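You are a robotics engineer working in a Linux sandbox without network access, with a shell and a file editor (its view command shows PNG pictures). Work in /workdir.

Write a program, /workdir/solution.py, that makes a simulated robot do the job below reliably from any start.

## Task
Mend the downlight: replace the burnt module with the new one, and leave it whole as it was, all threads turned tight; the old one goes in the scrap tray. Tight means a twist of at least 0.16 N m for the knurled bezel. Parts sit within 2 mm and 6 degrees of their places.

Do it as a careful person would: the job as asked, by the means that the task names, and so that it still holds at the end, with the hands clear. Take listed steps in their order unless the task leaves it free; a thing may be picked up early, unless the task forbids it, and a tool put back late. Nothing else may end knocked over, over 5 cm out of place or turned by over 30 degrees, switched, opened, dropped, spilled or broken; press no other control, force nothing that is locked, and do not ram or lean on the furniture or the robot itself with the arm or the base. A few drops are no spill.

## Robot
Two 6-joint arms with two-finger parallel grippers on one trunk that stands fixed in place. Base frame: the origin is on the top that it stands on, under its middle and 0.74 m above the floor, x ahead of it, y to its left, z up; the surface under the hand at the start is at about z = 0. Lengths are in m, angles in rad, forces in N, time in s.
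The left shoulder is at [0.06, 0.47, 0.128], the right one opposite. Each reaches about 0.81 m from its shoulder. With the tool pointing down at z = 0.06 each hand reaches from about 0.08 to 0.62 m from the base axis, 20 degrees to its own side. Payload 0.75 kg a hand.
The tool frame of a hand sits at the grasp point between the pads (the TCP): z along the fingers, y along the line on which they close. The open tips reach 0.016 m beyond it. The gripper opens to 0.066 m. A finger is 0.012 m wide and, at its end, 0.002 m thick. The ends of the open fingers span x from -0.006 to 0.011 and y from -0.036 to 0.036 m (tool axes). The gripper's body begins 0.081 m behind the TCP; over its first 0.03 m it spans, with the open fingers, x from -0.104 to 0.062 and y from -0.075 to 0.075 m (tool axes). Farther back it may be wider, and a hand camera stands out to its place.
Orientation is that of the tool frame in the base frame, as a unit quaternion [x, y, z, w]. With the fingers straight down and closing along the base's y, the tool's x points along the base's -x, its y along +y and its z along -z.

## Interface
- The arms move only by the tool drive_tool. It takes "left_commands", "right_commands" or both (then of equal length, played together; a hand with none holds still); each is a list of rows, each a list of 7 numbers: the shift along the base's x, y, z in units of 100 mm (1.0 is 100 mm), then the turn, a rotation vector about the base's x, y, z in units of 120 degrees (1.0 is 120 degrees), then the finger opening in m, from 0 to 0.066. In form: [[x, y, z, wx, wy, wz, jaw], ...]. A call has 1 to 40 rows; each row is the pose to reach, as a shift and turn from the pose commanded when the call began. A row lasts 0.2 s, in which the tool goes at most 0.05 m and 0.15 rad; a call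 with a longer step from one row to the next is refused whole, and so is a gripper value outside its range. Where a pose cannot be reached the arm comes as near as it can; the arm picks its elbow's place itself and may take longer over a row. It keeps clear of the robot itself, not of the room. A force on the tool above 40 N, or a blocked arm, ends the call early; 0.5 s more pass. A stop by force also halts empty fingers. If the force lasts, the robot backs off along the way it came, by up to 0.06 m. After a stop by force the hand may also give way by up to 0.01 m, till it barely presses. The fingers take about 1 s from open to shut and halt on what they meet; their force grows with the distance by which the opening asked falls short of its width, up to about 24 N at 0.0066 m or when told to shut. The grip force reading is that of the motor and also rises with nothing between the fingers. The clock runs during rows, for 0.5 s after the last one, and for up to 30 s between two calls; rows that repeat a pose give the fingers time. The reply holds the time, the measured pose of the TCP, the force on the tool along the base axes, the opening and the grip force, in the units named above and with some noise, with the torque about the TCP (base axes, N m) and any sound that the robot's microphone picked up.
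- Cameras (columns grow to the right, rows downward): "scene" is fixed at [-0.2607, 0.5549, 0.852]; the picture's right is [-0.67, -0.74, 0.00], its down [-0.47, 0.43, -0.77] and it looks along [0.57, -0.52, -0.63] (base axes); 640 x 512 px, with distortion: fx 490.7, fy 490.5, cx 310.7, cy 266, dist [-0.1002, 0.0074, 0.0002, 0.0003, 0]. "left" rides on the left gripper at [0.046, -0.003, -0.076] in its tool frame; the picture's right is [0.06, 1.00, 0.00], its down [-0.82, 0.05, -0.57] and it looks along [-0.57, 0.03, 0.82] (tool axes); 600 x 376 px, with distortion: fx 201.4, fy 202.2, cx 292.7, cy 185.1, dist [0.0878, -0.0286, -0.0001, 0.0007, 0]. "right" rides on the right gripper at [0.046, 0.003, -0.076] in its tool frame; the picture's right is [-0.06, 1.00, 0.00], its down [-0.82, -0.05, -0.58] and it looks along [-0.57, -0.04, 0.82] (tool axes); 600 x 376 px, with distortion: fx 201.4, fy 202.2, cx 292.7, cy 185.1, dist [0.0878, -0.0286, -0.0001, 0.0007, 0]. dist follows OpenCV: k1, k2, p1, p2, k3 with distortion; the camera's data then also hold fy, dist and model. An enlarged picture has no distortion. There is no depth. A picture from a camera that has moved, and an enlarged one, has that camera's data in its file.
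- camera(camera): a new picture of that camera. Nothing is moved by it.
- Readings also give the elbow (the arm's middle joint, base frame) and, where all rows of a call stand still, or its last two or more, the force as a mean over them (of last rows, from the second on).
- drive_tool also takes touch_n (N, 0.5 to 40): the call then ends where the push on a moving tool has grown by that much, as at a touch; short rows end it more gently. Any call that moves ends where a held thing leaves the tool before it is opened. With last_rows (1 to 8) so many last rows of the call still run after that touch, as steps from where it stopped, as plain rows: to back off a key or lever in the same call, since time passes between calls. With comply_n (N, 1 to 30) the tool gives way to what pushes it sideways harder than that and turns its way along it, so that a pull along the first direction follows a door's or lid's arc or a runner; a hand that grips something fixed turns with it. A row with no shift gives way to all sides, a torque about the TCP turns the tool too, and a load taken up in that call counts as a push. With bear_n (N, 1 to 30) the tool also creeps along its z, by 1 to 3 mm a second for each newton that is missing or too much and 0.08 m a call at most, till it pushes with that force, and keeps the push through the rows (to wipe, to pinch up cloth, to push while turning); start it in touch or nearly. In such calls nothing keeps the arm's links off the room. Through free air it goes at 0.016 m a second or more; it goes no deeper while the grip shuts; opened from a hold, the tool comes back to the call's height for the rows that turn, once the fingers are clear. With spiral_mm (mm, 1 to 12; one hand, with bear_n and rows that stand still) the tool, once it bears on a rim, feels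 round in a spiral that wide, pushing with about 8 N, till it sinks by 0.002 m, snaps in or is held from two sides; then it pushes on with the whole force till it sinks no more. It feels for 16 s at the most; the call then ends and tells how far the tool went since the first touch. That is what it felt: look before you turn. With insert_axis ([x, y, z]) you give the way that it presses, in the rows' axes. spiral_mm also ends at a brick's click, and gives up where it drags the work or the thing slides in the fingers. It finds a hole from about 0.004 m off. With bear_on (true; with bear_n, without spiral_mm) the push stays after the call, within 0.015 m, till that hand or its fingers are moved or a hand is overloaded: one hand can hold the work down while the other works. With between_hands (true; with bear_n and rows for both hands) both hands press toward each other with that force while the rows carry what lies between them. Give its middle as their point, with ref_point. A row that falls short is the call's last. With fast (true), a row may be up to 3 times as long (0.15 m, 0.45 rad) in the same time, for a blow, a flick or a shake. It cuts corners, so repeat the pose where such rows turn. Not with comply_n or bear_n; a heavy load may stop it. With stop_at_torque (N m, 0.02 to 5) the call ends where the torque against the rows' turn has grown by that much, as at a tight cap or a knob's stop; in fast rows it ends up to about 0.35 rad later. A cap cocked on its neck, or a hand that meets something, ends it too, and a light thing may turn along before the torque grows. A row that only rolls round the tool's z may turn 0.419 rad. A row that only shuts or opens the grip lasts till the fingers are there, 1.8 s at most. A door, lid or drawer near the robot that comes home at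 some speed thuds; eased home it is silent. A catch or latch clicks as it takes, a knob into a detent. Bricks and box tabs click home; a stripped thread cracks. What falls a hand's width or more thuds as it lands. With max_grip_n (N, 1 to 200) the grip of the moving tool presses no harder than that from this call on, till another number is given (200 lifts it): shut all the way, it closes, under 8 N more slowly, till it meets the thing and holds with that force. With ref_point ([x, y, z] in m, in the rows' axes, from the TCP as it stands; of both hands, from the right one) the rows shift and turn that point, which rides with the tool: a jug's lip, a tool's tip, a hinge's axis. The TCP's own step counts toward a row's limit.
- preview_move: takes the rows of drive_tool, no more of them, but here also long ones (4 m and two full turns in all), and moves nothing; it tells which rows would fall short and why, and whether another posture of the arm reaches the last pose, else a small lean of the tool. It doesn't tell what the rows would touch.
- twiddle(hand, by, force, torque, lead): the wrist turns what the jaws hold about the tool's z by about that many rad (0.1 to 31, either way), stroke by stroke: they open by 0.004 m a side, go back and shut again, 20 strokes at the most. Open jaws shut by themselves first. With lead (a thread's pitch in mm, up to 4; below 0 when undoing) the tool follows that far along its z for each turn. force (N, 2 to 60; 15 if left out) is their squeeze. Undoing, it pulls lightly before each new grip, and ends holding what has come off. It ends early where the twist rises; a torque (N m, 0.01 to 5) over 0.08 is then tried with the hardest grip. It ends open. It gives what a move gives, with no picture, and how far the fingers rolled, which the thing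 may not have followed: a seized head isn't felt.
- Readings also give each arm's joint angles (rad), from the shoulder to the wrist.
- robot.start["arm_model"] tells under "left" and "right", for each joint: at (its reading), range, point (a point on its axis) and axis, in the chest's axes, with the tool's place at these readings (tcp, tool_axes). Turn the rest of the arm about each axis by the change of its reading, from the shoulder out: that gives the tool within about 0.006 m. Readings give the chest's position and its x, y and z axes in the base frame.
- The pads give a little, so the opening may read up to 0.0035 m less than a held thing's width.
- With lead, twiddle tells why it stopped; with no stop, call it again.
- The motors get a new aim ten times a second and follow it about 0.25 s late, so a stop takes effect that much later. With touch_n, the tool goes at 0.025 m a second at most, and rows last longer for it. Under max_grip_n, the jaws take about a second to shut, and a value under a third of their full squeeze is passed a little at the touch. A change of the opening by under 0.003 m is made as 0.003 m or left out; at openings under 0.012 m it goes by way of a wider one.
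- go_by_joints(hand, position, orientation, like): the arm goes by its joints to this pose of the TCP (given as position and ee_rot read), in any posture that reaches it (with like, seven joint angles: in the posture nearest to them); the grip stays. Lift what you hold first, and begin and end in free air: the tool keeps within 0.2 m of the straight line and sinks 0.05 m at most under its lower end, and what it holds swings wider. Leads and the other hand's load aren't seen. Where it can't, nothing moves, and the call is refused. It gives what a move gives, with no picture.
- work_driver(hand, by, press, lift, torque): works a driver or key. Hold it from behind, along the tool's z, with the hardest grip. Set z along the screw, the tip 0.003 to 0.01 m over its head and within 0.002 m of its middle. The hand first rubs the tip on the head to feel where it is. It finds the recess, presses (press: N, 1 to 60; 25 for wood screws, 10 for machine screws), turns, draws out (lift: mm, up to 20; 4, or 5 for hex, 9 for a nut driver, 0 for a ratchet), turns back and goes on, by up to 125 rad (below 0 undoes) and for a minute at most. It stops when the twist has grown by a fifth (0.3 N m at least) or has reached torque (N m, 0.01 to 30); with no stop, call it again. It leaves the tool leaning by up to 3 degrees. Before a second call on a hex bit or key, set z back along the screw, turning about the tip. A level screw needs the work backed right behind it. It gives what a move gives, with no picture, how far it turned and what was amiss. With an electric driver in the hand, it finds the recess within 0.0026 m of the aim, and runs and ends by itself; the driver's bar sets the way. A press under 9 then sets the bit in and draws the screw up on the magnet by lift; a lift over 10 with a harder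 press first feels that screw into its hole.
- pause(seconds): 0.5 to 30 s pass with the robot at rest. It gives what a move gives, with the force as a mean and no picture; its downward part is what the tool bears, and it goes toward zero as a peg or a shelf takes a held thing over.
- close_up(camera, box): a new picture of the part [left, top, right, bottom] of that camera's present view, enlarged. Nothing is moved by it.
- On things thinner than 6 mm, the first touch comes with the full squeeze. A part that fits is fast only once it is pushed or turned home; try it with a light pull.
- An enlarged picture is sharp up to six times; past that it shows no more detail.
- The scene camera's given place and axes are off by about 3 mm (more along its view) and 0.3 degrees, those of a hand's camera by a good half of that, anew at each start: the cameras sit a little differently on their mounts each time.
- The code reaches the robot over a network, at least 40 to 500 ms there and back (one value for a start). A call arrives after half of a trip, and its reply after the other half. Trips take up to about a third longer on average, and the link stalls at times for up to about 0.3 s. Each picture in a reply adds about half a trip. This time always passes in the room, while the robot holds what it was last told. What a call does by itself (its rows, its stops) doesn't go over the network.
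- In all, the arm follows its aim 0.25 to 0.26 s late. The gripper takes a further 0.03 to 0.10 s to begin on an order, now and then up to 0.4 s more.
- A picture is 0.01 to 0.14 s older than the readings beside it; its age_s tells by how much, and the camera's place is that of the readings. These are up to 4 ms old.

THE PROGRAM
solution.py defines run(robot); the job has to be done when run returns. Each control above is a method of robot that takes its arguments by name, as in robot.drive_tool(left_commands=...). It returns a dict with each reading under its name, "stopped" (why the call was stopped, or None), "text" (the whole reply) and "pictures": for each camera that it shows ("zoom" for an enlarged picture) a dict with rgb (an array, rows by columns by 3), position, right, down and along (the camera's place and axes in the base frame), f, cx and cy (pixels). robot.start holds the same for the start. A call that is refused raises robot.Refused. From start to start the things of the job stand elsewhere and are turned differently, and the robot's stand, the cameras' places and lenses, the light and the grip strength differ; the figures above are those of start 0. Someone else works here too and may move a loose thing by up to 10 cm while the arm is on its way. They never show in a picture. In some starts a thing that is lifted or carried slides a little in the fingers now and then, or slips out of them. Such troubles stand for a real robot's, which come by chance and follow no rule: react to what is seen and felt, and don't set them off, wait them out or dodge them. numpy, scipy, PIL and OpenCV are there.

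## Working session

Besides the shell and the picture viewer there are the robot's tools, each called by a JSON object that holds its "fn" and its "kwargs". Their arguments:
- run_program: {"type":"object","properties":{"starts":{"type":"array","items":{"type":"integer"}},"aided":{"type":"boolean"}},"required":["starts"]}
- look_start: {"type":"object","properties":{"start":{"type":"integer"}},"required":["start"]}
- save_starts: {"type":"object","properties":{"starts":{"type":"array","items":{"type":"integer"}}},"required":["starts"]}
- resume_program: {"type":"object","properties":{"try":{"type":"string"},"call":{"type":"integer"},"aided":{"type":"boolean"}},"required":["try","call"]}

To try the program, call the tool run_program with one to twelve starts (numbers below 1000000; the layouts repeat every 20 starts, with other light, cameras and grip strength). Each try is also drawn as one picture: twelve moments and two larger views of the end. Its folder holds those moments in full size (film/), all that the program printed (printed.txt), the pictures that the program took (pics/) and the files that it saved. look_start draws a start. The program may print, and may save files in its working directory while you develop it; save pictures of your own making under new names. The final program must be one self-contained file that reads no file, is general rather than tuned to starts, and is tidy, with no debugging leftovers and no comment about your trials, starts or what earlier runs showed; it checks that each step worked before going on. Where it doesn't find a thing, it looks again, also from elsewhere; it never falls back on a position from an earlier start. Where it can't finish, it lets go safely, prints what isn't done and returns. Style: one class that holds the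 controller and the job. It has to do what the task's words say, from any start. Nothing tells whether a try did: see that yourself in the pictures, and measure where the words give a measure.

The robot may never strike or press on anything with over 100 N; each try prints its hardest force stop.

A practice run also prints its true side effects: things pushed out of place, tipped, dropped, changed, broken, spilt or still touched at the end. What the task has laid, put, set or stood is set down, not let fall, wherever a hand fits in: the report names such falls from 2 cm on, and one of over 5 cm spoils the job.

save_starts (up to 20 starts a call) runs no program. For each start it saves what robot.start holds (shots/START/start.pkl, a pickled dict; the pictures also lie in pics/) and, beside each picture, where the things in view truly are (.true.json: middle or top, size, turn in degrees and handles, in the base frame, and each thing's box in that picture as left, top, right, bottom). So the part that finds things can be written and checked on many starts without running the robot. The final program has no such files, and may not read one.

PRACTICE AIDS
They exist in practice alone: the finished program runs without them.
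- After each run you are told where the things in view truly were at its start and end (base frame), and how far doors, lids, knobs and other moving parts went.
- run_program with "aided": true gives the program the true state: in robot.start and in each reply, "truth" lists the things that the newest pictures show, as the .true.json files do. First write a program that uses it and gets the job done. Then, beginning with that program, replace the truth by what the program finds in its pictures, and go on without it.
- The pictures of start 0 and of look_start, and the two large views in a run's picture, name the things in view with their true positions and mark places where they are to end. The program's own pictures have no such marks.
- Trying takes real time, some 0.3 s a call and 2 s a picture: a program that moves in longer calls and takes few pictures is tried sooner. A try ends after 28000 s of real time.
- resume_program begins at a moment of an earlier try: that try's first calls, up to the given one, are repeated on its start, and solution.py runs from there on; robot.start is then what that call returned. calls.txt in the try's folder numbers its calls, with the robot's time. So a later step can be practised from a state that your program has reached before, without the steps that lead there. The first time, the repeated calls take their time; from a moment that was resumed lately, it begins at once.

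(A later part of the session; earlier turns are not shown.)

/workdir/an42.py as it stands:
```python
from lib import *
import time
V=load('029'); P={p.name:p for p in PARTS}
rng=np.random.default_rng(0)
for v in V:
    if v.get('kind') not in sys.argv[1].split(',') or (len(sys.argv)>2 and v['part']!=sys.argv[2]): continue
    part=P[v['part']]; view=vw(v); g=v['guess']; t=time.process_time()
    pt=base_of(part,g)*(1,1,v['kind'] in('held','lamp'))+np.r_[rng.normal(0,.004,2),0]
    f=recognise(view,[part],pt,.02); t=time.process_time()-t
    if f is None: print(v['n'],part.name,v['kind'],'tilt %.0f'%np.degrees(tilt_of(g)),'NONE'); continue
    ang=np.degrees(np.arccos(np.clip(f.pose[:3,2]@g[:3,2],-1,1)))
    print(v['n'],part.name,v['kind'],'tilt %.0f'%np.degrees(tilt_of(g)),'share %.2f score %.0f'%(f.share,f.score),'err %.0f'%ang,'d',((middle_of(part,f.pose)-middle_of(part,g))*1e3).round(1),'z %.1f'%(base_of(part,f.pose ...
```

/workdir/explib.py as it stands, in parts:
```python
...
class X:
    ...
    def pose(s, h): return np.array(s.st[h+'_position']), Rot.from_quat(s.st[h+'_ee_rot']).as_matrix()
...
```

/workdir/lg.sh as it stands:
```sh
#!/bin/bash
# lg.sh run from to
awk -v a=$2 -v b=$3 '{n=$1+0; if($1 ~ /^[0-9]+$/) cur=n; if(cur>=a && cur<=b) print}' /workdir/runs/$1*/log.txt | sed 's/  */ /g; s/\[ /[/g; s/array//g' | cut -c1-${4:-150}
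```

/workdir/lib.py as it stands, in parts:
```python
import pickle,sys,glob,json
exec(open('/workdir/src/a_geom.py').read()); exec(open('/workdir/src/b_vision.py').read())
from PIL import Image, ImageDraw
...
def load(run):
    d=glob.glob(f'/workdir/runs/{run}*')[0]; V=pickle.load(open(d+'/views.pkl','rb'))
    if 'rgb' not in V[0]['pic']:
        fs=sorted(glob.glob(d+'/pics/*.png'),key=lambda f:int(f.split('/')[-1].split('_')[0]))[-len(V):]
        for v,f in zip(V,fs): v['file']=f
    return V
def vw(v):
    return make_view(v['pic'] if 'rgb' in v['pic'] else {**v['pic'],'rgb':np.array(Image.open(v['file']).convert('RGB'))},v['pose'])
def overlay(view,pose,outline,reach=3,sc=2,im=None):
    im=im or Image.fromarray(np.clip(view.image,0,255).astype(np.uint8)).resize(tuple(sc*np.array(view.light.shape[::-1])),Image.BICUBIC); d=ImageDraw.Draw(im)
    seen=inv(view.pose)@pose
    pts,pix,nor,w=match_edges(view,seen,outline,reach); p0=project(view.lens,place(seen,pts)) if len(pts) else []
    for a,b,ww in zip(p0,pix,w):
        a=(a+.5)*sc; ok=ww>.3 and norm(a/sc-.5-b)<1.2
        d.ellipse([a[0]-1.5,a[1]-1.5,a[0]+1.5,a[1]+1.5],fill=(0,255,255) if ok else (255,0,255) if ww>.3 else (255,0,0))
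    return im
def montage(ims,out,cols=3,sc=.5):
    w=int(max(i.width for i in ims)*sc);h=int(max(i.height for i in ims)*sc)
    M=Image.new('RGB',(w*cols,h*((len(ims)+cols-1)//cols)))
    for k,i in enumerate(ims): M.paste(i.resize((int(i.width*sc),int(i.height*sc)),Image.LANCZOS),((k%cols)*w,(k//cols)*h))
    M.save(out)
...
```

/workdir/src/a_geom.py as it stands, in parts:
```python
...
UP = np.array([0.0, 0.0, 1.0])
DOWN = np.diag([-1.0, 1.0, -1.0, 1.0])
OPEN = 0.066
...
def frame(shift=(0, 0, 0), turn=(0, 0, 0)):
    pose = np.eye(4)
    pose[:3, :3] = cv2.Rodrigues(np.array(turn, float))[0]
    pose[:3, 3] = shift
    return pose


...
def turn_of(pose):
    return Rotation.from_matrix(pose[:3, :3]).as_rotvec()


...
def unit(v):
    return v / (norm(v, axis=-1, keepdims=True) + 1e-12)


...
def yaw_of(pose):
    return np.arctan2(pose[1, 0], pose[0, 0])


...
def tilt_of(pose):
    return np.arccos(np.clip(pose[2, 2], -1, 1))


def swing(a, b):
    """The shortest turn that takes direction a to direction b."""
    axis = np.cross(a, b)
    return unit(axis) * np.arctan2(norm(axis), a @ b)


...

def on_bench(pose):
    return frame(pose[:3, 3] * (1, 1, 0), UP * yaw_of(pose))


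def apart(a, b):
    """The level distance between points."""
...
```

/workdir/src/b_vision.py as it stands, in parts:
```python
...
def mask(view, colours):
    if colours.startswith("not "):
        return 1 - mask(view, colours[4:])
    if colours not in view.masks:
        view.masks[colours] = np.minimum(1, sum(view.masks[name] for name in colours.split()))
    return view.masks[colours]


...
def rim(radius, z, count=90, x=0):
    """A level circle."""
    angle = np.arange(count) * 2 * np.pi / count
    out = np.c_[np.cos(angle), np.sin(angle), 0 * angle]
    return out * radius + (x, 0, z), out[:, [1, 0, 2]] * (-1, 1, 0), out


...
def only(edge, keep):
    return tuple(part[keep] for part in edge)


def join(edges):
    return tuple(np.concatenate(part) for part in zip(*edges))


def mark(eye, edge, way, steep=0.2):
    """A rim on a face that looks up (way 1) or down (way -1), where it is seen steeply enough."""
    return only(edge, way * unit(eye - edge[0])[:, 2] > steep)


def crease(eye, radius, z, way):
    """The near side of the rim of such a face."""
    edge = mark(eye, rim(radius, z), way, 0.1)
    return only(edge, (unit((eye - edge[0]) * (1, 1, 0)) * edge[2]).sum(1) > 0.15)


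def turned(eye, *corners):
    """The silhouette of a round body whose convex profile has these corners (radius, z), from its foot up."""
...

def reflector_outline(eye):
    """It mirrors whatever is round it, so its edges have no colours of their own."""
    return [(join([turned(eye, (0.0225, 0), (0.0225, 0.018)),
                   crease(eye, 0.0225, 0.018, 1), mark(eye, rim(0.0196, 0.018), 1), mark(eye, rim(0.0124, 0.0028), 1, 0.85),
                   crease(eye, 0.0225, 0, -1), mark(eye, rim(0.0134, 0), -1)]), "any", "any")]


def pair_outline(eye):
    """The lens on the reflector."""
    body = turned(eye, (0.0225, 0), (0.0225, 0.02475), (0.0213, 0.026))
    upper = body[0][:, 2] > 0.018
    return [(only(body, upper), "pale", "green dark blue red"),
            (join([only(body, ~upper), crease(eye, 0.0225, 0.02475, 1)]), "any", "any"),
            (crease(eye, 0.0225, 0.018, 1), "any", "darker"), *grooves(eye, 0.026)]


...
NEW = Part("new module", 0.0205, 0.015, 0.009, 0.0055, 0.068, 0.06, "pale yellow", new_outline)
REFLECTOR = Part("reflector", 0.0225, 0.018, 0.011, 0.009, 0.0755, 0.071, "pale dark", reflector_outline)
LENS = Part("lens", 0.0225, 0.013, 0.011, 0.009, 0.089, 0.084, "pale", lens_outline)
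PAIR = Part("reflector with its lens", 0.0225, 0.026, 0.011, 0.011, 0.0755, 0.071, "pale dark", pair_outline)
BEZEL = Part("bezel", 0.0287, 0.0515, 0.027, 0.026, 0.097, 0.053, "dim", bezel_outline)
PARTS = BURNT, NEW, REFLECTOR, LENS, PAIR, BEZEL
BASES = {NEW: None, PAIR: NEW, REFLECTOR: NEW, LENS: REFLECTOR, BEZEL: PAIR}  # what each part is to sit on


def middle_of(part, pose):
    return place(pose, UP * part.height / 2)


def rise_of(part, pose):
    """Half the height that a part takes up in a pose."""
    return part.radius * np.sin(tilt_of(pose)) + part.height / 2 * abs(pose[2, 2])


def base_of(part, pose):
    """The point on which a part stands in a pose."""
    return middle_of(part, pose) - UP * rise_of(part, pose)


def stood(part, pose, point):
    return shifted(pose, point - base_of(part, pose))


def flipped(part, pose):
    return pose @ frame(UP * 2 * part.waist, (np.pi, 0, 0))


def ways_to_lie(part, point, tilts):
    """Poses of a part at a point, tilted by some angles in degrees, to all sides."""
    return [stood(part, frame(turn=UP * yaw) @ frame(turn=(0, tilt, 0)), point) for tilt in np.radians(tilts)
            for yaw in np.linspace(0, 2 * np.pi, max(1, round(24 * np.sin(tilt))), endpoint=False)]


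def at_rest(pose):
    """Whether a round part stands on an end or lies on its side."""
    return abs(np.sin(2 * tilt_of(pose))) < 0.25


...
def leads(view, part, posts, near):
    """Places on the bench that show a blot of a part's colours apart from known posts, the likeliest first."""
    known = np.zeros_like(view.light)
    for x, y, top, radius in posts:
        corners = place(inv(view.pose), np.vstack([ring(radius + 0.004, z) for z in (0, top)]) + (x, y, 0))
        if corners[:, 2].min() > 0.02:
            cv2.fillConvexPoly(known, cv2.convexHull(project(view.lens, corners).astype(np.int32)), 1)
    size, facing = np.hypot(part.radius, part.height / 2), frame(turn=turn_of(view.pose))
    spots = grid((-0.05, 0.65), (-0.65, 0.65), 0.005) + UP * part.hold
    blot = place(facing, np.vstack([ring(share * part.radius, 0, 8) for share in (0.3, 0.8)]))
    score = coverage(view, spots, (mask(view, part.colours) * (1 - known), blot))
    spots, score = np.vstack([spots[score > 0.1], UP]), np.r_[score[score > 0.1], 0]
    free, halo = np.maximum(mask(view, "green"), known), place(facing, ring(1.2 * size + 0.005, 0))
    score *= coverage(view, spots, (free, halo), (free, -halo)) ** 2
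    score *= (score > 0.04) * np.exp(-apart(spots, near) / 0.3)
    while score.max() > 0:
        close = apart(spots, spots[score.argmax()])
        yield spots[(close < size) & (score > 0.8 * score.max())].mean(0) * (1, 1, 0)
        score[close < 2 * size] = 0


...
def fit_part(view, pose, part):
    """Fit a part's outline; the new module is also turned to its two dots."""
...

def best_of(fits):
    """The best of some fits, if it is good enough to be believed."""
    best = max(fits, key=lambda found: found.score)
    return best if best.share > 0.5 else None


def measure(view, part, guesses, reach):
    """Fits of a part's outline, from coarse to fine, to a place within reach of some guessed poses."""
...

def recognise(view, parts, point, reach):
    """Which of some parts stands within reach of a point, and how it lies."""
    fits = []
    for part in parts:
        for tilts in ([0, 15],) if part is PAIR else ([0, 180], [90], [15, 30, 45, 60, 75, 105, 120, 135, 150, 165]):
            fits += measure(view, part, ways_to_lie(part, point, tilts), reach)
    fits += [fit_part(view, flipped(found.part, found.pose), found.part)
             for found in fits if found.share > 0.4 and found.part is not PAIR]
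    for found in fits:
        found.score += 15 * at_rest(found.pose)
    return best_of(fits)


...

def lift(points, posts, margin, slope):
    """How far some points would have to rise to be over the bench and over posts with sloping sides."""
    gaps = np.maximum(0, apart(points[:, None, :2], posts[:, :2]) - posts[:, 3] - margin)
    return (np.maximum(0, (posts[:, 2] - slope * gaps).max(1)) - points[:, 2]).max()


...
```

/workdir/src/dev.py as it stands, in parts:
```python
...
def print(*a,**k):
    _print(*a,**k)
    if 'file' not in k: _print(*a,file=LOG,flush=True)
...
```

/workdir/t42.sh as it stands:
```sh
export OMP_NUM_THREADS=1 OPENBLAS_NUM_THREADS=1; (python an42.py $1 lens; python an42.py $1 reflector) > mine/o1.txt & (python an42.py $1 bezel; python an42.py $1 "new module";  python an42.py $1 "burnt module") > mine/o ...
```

```bash
cd /workdir; cat > an50.py <<'E'
from lib import *
v=[v for v in load('027_start36') if v['n']==394][0]; view=vw(v); g=v['guess']
ims=[]
for parts in ([BEZEL],[REFLECTOR]):
    f=recognise(view,parts,g[:3,3],.025); print(f.part.name,f.share,f.score,(f.pose-v['jig'])[:3,3]*1e3,np.degrees(tilt_of(f.pose)))
    ims.append(overlay(view,f.pose,f.part.outline,sc=1))
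ims.append(Image.open('start0/pics/000_scene.png').convert('RGB'))
ims.append(Image.open('start0/pics/000_left.png').convert('RGB'))
montage(ims,'mine/a.png',2,1)
E
python an50.py; ./lg.sh 028_start52 0 60 170 | head -60
```

```text
bezel 0.7115006755038555 92.25216752495616 [-0.53  0.16 48.67] 0.21272823080450753
reflector 0.8051856822437711 109.81344964504241 [ 15.27 -19.26  62.81] 179.48731702466262
 0 0 SURVEY
 0 0 FIND lamp
 1 0 spy lamp ('scene', 'left', 'right') (([374.67, -5.33]), 0)
 2 0 REST right
 3 6 travel err [-2.9 -0.5 4.7] r [-107.5 -465.1 264.7] tilt [0.5 0.1] q6 -0.01 F [2.5, -0.2, 1.2] M [0.04, -0.02, -0.05] w 0.0659
 3 6 FIND scrap tray
 4 6 spy scrap tray ('scene', 'left', 'right') (([360., 285.]), 0)
 4 6 FIND new module
 5 6 spy new module ('scene', 'left', 'right') (([148.62, -68.28]), 0)
 5 6 MARK s1 call 5
 5 6 CALIBRATE
 6 14 travel err [-0.1 1.7 -2.1] l [-11.2 18.4 167.9] tilt [6. -9.1] q6 0.00 F [-2.8, 4.0, -1.2] M [0.02, 0.02, 0.04] w 0.0659
 7 14 correct True share 0.54 n 137 [-14.37 -2.25 -11.84 -19.67 -47.87 -10.16]
 8 15 travel err [-0.7 0.8 -3.8] l [-0.9 0.9 121.1] tilt [8.7 -13.5] q6 0.03 F [2.9, -4.5, 0.8] M [0.0, 0.02, 0.02] w 0.0659
 9 15 correct True share 0.50 n 121 [2.76 -0.94 2.49 -3.17 0.36 1.98]
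 10 19 travel err [0. -2.5 2.1] l [-69.2 11.6 142.1] tilt [22. -4.4] q6 -1.11 F [1.7, -4.3, 0.6] M [0.0, 0.01, -0.05] w 0.0659
 12 19 correct False share 1.00 n 343 [0. -0. -0. -0. -0. -0.]
 13 26 travel err [1.2 0.5 3.9] l [15.4 69.7 143.9] tilt [-4.3 -21.9] q6 1.16 F [-2.8, 2.5, -0.5] M [-0.04, -0.02, 0.04] w 0.0659
 15 26 correct False share 0.74 n 215 [-0. 0. 0. 0. 0. -0.]
 16 29 travel err [-1.5 -0.1 -1. ] l [-1.5 0. 124. ] tilt [-0.1 0.4] q6 2.03 F [-3.7, 5.3, -1.0] M [-0.03, 0.03, 0.07] w 0.0659
 18 29 correct False share 0.73 n 245 [0. 0. 0. -0. -0. -0.]
 19 38 travel err [-0.1 -1.5 -5.5] l [0. -1.4 119.5] tilt [0.3 0.3] q6 -1.97 F [2.9, -4.5, 0.9] M [0.0, 0.01, -0.04] w 0.0659
 20 38 correct False share 0.97 n 241 [0. 0. 0. -0. 0. -0.]
 21 38 correct False share 0.97 n 284 [0. 0. 0. 0. 0. 0.]
 22 43 travel err [-1.5 2.4 -0.6] l [-1.6 2.5 124.4] tilt [-0.5 0.3] q6 0.03 F [-0.1, 0.3, -1.2] M [-0.06, 0.01, 0.02] w 0.0659
 23 43 correct False share 0.97 n 258 [0. -0. 0. 0. 0. -0.]
 24 43 correct False share 0.96 n 287 [0. -0. 0. -0. -0. 0.]
 25 45 travel err [4.5 -2.9 2.4] l [-6.5 13.7 162.5] tilt [6.6 -9.8] q6 0.03 F [3.4, -4.8, 1.7] M [0.0, -0.03, 0.07] w 0.0659
 26 45 correct False share 0.97 n 236 [-0. 0. 0. -0. 0. -0.]
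 27 45 correct False share 0.99 n 262 [0. -0. 0. -0. -0. -0.]
 28 47 travel err [-0.3 1.5 3.4] l [-0.3 1.6 128.3] tilt [9.1 -13.8] q6 0.03 F [3.4, -3.0, -0.2] M [0.04, 0.04, -0.07] w 0.0659
 30 47 correct False share 0.99 n 232 [0. -0. 0. -0. -0. -0.]
 31 51 travel err [-2.8 -2.9 0.4] l [-72.1 11.2 140.4] tilt [21.9 -4.6] q6 -1.11 F [1.4, -4.4, 0.0] M [-0.03, 0.0, -0.02] w 0.0659
 33 51 correct False share 1.00 n 342 [0. -0. 0. 0. -0. -0.]
 34 58 travel err [1.6 1.1 4. ] l [15.8 70.3 144. ] tilt [-4.3 -21.9] q6 1.16 F [-2.5, 2.4, -0.1] M [0.02, -0.01, 0.07] w 0.0659
 36 58 correct False share 0.75 n 219 [0. 0. -0. 0. 0. -0.]
 37 61 travel err [-1.1 -0.2 -2.3] l [-1.1 -0.2 122.7] tilt [-0.1 0.1] q6 2.03 F [-4.3, 4.9, -1.2] M [-0.02, 0.0, 0.02] w 0.0659
 39 61 correct False share 0.74 n 249 [0. 0. 0. 0. 0. 0.]
 40 70 travel err [0.5 -2.5 -1.5] l [0.7 -2.5 123.5] tilt [0.6 0.2] q6 -1.98 F [2.1, -2.6, 0.3] M [0.05, 0.01, -0.03] w 0.0659
 41 70 correct True share 0.53 n 139 [1.24 -0.1 1.46 -1.91 -9.27 -2.21]
 42 75 travel err [-1.1 2.9 -3.2] l [-1.2 3. 121.8] tilt [-0.5 0.3] q6 0.04 F [2.6, -3.6, -0.4] M [0.05, 0.02, 0.02] w 0.0659
 43 75 correct False share 0.97 n 256 [0. 0. 0. -0. -0. -0.]
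 44 75 correct False share 0.97 n 292 [0. 0. 0. 0. -0. -0.]
Trying to calibrate the arm: the hand's camera does not make out the jig.
 44 75 RECOVER
 45 77 CALIBRATE
 46 78 travel err [1.8 -1. 1.7] l [-9.3 15.6 171.7] tilt [6.3 -9.7] q6 0.03 F [3.0, -4.2, 1.7] M [0.0, 0.04, -0.04] w 0.0659
 47 78 correct False share 0.98 n 275 [-0. 0. 0. 0. 0. -0.]
 48 80 travel err [-0.6 -0.2 2.3] l [-0.6 -0.2 137.3] tilt [9.4 -14. ] q6 0.03 F [3.0, -2.8, 0.4] M [0.04, -0.02, -0.04] w 0.0659
 49 80 correct False share 0.98 n 222 [-0. 0. 0. 0. 0. 0.]
 50 84 travel err [-0.7 -0.4 2.7] l [-70. 13.7 152.7] tilt [22. -4.2] q6 -1.08 F [3.0, -4.2, 0.4] M [-0.03, 0.05, -0.03] w 0.0659
 51 84 correct False share 0.99 n 339 [0. 0. -0. -0. -0. -0.]
 52 90 travel err [2. -0.3 4.3] l [16.1 68.9 154.3] tilt [-4.5 -22.1] q6 1.16 F [-2.6, 2.1, -0.9] M [0.04, -0.02, 0.03] w 0.0659
 53 90 correct False share 0.75 n 213 [-0. 0. 0. 0. -0. -0.]
 54 94 travel err [-1.7 -1.4 -1.4] l [-1.7 -1.4 133.6] tilt [0. -0.2] q6 2.03 F [-4.3, 4.8, -1.1] M [-0.05, -0.03, 0.01] w 0.0659
 55 94 correct False share 0.74 n 252 [0. -0. 0. 0. 0. -0.]
 56 102 travel err [0.4 -1.6 -2.5] l [0.5 -1.5 132.5] tilt [0.5 0.4] q6 -1.96 F [1.4, -2.2, 1.0] M [0.08, 0.01, 0.0] w 0.0659
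 57 102 correct False share 1.00 n 294 [0. 0. 0. 0. -0. -0.]
 58 107 travel err [-1.9 2. -2.6] l [-2. 2. 132.4] tilt [-0.6 0.1] q6 0.03 F [2.5, -4.2, -0.6] M [-0.05, -0.01, 0.03] w 0.0659
 59 107 correct False share 0.98 n 297 [0. -0. 0. -0. -0. -0.]
```

View /workdir/mine/a.png

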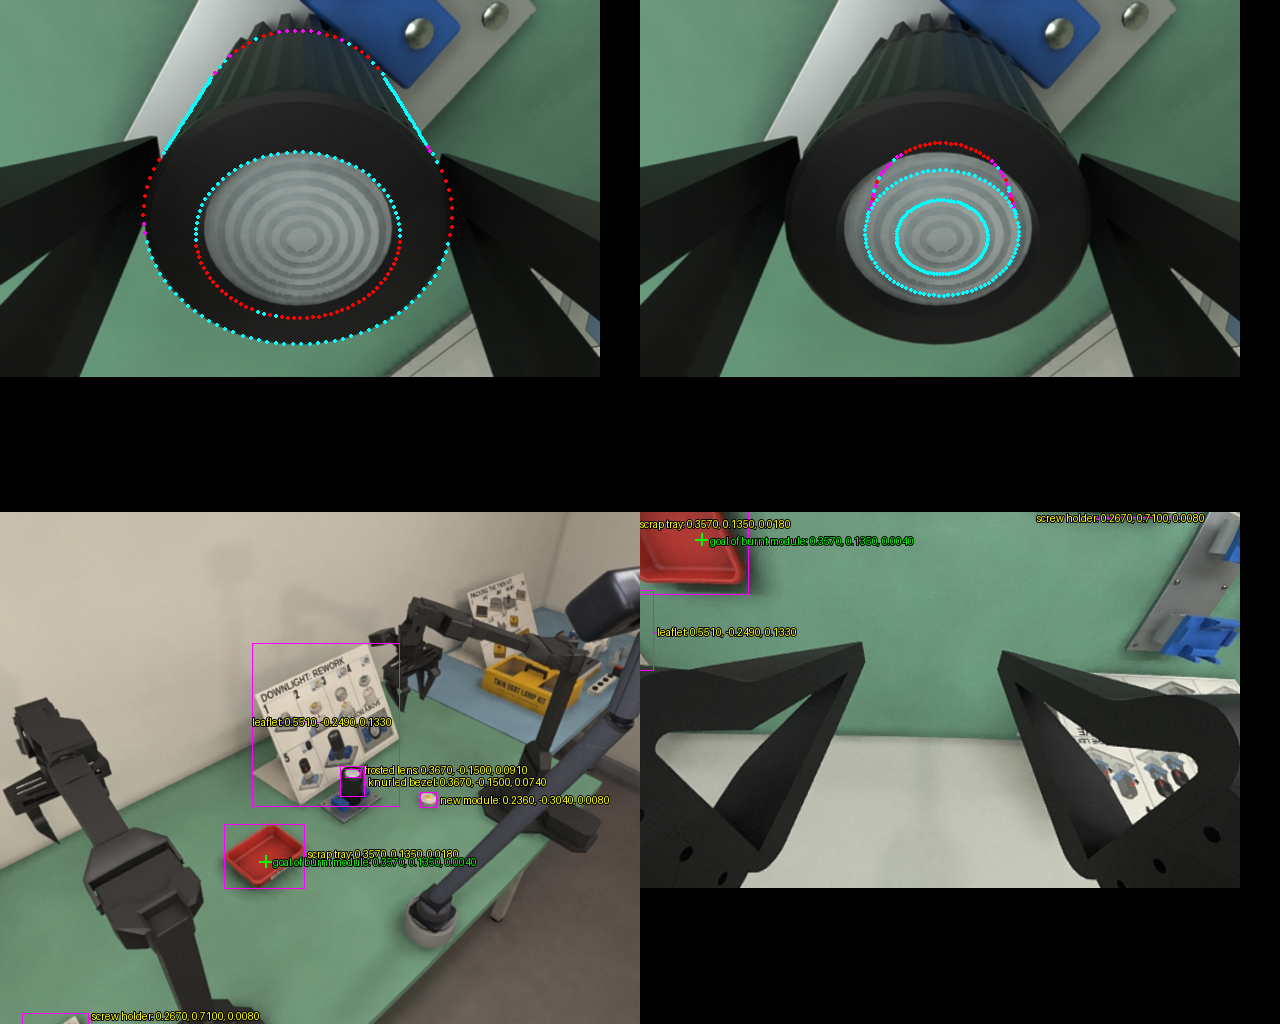

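```bash
cd /workdir; cat shots/0/pics/*scene*.true.json | head -c 2500; echo; python - <<'E'
import json,glob
for s in range(20):
    T={}
    for f in glob.glob(f'shots/{s}/pics/*.true.json'):
        d=json.load(open(f)); d=d if isinstance(d,list) else d.get('things',d)
        for t in d: T[t['name']]=t
    print(s,'; '.join(f"{k[:7]} {[round(x*1000) for x in t.get('centre',t.get('top',[0,0]))[:2]]} {t.get('turn','') if k in ('leaflet','scrap tray') else ''}" for k,t in sorted(T.items()) if 'lens' not in k))
E
```

```text
{"time_s": 0.0, "things": [{"name": "new module", "centre": [0.236, -0.304, 0.008], "size": [0.041, 0.041, 0.015], "yaw": 68.0, "tilt": 0, "foot_top_z": [0.0, 0.015], "box": [420, 280, 436, 295]}, {"name": "frosted lens", "centre": [0.367, -0.15, 0.091], "size": [0.045, 0.045, 0.013], "yaw": -90.0, "tilt": 0, "foot_top_z": [0.084, 0.097], "box": [345, 257, 360, 265]}, {"name": "knurled bezel", "centre": [0.367, -0.15, 0.074], "size": [0.057, 0.057, 0.052], "yaw": -90.0, "tilt": 0, "foot_top_z": [0.049, 0.1], "box": [340, 254, 364, 284]}, {"name": "scrap tray", "top": [0.357, 0.135, 0.004], "size": [0.118, 0.088], "yaw": -87.0}, {"name": "leaflet", "centre": [0.551, -0.249, 0.133], "size": [0.42, 0.193, 0.265], "yaw": -87.0, "tilt": 0, "foot_top_z": [0.0, 0.265], "box": [252, 131, 399, 294]}, {"name": "screw holder", "centre": [0.267, 0.71, 0.008], "size": [0.19, 0.04, 0.016], "yaw": -90.0, "tilt": 0, "foot_top_z": [0.0, 0.016], "box": [22, 501, 88, 541]}, {"name": "scrap tray", "centre": [0.357, 0.135, 0.018], "size": [0.15, 0.12, 0.035], "yaw": -87.0, "tilt": 0, "foot_top_z": [0.0, 0.035], "box": [224, 312, 304, 376]}]}
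0 knurled [367, -150] ; leaflet [551, -249] ; new mod [236, -304] ; scrap t [357, 135] ; screw h [267, 710] 
1 knurled [367, -150] ; leaflet [559, -37] ; new mod [266, -196] ; scrap t [357, 135] 
2 knurled [267, -100] ; leaflet [481, -191] ; new mod [90, -259] ; scrap t [257, 185] 
3 knurled [317, -50] ; leaflet [507, -187] ; new mod [250, -169] ; scrap t [307, 235] 
4 knurled [317, -50] ; leaflet [499, -163] ; new mod [182, -297] ; scrap t [307, 235] 
5 knurled [317, -100] ; leaflet [565, -47] ; new mod [289, -261] ; scrap t [307, 185] 
6 knurled [267, -50] ; leaflet [472, -168] ; new mod [221, -226] ; scrap t [257, 235] 
7 knurled [367, -150] ; leaflet [575, -173] ; new mod [389, -279] ; scrap t [357, 135] 
8 knurled [367, -100] ; leaflet [576, -7] ; new mod [429, -338] ; scrap t [357, 185] 
9 knurled [367, -50] ; leaflet [582, -35] ; new mod [338, -245] ; scrap t [357, 235] 
10 knurled [317, 50] ; leaflet [491, -53] ; new mod [252, -57] ; scrap t [307, 335] 
11 knurled [317, 0] ; leaflet [517, -141] ; new mod [138, -63] ; scrap t [307, 285] 
12 knurled [367, 0] ; leaflet [618, 61] ; new mod [142, -62] ; scrap t [357, 285] 
13 knurled [367, 0] ; leaflet [594, 43] ; new mod [404, -97] ; scrap t [357, 285] 
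14 knurled [367, 0] ; leaflet [602, -4] ; new mod [271, 43] ; scrap t [357, 285] 
15 knurled [317, 0] ; leaflet [560, -106] ; new mod [200, -187] ; scrap t [307, 285] 
16 knurled [367, 0] ; leaflet [608, -119] ; new mod [449, 77] ; scrap t [357, 285] 
17 knurled [367, 50] ; leaflet [561, 50] ; new mod [359, -132] ; scrap t [357, 335] 
18 knurled [367, -50] ; leaflet [539, -83] ; new mod [369, -221] ; scrap t [357, 235] 
19 knurled [367, -50] ; leaflet [583, -107] ; new mod [154, -211] ; scrap t [357, 235] 
```

```bash
cd /workdir; python - <<'E'
s=open('src/b_vision.py').read()
def rep(a,b):
    global s
    assert s.count(a)==1,a
    s=s.replace(a,b)
rep('''def reflector_outline(eye):
    """It mirrors whatever is round it, so its edges have no colours of their own."""
    return [(join([turned(eye, (0.0225, 0), (0.0225, 0.018)),
                   crease(eye, 0.0225, 0.018, 1), mark(eye, rim(0.0196, 0.018), 1), mark(eye, rim(0.0124, 0.0028), 1, 0.85),
                   crease(eye, 0.0225, 0, -1), mark(eye, rim(0.0134, 0), -1)]), "any", "any")]
''','''def reflector_foot(eye):
    return join([crease(eye, 0.0225, 0, -1), mark(eye, rim(0.0134, 0), -1)])


def reflector_outline(eye):
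    """It mirrors whatever is round it, so its edges have no colours of their own."""
    mouth = [crease(eye, 0.0225, 0.018, 1), mark(eye, rim(0.0196, 0.018), 1), mark(eye, rim(0.0124, 0.0028), 1, 0.85)]
    return [(join([turned(eye, (0.0225, 0), (0.0225, 0.018)), reflector_foot(eye), *mouth]), "any", "any")]
''')
rep('''(join([only(body, ~upper), crease(eye, 0.0225, 0.02475, 1)]), "any", "any"),''','''(join([only(body, ~upper), crease(eye, 0.0225, 0.02475, 1), reflector_foot(eye)]), "any", "any"),''')
rep('''BASES = {NEW: None, PAIR: NEW, REFLECTOR: NEW, LENS: REFLECTOR, BEZEL: PAIR}  # what each part is to sit on

''','''MENDED = NEW, REFLECTOR, LENS, BEZEL


def pieces(part, pose=np.eye(4)):
    """The single parts that make up a part, with their poses."""
    return {REFLECTOR: pose, LENS: pose @ frame(UP * (LENS.seat - REFLECTOR.seat))} if part is PAIR else {part: pose}


def sits(pose, home):
    """Whether a round part is at home, however it is turned about its axis."""
    off = inv(home) @ pose
    return norm(off[:2, 3]) < 0.0016 and abs(off[2, 3]) < 0.0013 and tilt_of(off) < 0.05

''')
rep('''def middle_of(part, pose):''','''def size_of(part):
    """The radius of the ball that holds a part."""
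    return np.hypot(part.radius, part.height / 2)


def middle_of(part, pose):''')
rep('''def flipped(part, pose):''','''def rested(part, pose):
    """The nearest pose in which a part stands on the bench on an end, or lies there on its side."""
    axis = pose[:3, 2]
    turn = swing(axis, unit(axis * (UP if abs(axis[2]) > 0.7 else LEVEL)))
    return stood(part, frame(turn=turn) @ pose, middle_of(part, pose) * LEVEL)


def flipped(part, pose):''')
rep("size, facing = np.hypot(part.radius, part.height / 2), frame(turn=turn_of(view.pose))","size, facing = size_of(part), frame(turn=turn_of(view.pose))")
rep('np.maximum(mask(view, "green"), known)','np.maximum(mask(view, "green red"), known)')
s=s.replace("* (1, 1, 0)","* LEVEL")
rep('''def recognise(view, parts, point, reach):
    """Which of some parts stands within reach of a point, and how it lies."""
    fits = []
    for part in parts:
        for tilts in ([0, 15],) if part is PAIR else ([0, 180], [90], [15, 30, 45, 60, 75, 105, 120, 135, 150, 165]):
            fits += measure(view, part, ways_to_lie(part, point, tilts), reach)
    fits += [fit_part(view, flipped(found.part, found.pose), found.part)
             for found in fits if found.share > 0.4 and found.part is not PAIR]
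    for found in fits:
        found.score += 15 * at_rest(found.pose)
    return best_of(fits)
''','''def recognise(view, points, reach):
    """Which of some parts is in a picture, and how it lies; each would stand within reach of its point."""
    fits = [found for part, point in points.items()
            for tilts in ([0, 180], [90], [15, 30, 45, 60, 75, 105, 120, 135, 150, 165])
            for found in measure(view, part, ways_to_lie(part, point, tilts), reach)]
    fits += [fit_part(view, flipped(found.part, found.pose), found.part) for found in fits if found.share > 0.4]
    for found in fits:
        base = base_of(found.part, found.pose)
        astray = abs(base[2] - points[found.part][2]) - 0.08 * norm(base - view.pose[:3, 3])
        found.score += 15 * at_rest(found.pose) - 3000 * max(0, astray)
    return best_of(fits)
''')
rep('''    best = max(fits, key=lambda found: found.score)
    return best if best.share > 0.5 else None''','''    best = max(fits, key=lambda found: found.score, default=None)
    return best if best and best.share > share else None''')
rep("def best_of(fits):","def best_of(fits, share=0.5):")
rep('''def lift(points,''','''def post_of(part, pose):
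    """A post (x, y, top, radius) that takes up the room of a part."""
    return *(middle_of(part, pose) + UP * rise_of(part, pose)), part.radius + 0.01 * np.sin(tilt_of(pose))


def lift(points,''')
open('src/b_vision.py','w').write(s)
s=open('src/a_geom.py').read()
rep("DOWN = np.diag","LEVEL = np.array([1.0, 1.0, 0.0])\nDOWN = np.diag")
rep('''def on_bench(pose):
    return frame(pose[:3, 3] * (1, 1, 0), UP * yaw_of(pose))


''','')
open('src/a_geom.py','w').write(s)
E
sed -i 's/f=recognise(view,\[part\],pt,.02)/f=recognise(view,{p:pt for p in ([part] if part not in (LENS,REFLECTOR) else [LENS,REFLECTOR,PAIR])},.02)/; s/^    ang=/    if f.part is not part: print(v["n"],part.name,v["kind"],"as",f.part.name,"<<<<")\n    ang=/' an42.py
time bash t42.sh bench,scene,lean
```

```text
143 lens bench as reflector with its lens <<<<
170 lens bench tilt 91 share 0.58 score 41 err 5 d [-0.8 0.8 1. ] z -1.4 t 3.3 
280 lens bench as reflector with its lens <<<<
368 reflector bench tilt 91 share 0.53 score 47 err 2 d [-0.9 2.2 -3.5] z -6.5 t 2.7 
372 reflector bench tilt 91 share 0.58 score 42 err 179 d [4.7 1.4 3.4] z 0.3 t 7.0 <<<<
407 reflector bench as reflector with its lens <<<<
436 reflector bench tilt 89 share 0.58 score 58 err 1 d [0.1 0.1 0.5] z -1.1 t 3.4 
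438 reflector bench tilt 89 share 0.69 score 85 err 3 d [ 0.4 -1.1 -1.2] z -3.0 t 3.2 
440 reflector bench tilt 89 share 0.67 score 52 err 179 d [3.4 0.4 1.6] z -0.0 t 4.3 <<<<
441 reflector scene tilt 89 share 0.68 score 82 err 2 d [1.8 0.9 3.3] z 1.7 t 10.9 
444 reflector lean tilt 89 share 0.69 score 83 err 3 d [ 0. -1.1 -1.3] z -3.1 t 3.4 
751 new bench tilt 90 NONE
137 lens bench tilt 0 share 0.98 score 193 err 1 d [-0.7 -0.4 -1.4] z -1.2 t 4.0 
139 lens bench tilt 0 share 0.84 score 149 err 0 d [-0.3 -0.5 -1.4] z -1.0 t 3.9 
real	5m4.113s
user	7m56.250s
sys	0m5.145s
```

```bash
cd /workdir; cat > an50.py <<'E'
from lib import *
ims=[];P={p.name:p for p in PARTS}
for v in load('029'):
  if v['n'] in (143,280,407):
    view=vw(v); g=v['guess']; part=P[v['part']]; pt=base_of(part,g)*LEVEL
    for p in part,PAIR:
        f=recognise(view,{p:pt},.02); print(v['n'],f.part.name,'%.2f %.0f'%(f.share,f.score),base_of(p,f.pose)*1e3,np.degrees(tilt_of(f.pose)),norm(view.pose[:3,3]-pt))
        ims.append(overlay(view,f.pose,f.part.outline,sc=2).crop((300,100,900,650)))
montage(ims,'mine/a.png',4,.6)
E
python an50.py
```

```text
143 lens 0.92 164 [ 338.96 -440.21   -0.85] 0.7473266502343333 0.3091475615809684
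143 reflector with its lens 0.93 183 [ 338.93 -440.05  -13.8 ] 0.6277947189846032 0.3091475615809684
280 lens 0.92 163 [ 342.26 -441.14   -1.06] 0.5010718784435129 0.3086793739468497
280 reflector with its lens 0.93 182 [ 342.26 -441.08  -14.03] 0.484055158077779 0.3086793739468497
407 reflector 0.79 98 [ 341.71 -440.97   -2.39] 176.50666939597858 0.3096858273860975
407 reflector with its lens 0.80 105 [ 341.41 -441.29   -9.35] 179.24468849552008 0.3096858273860975
```

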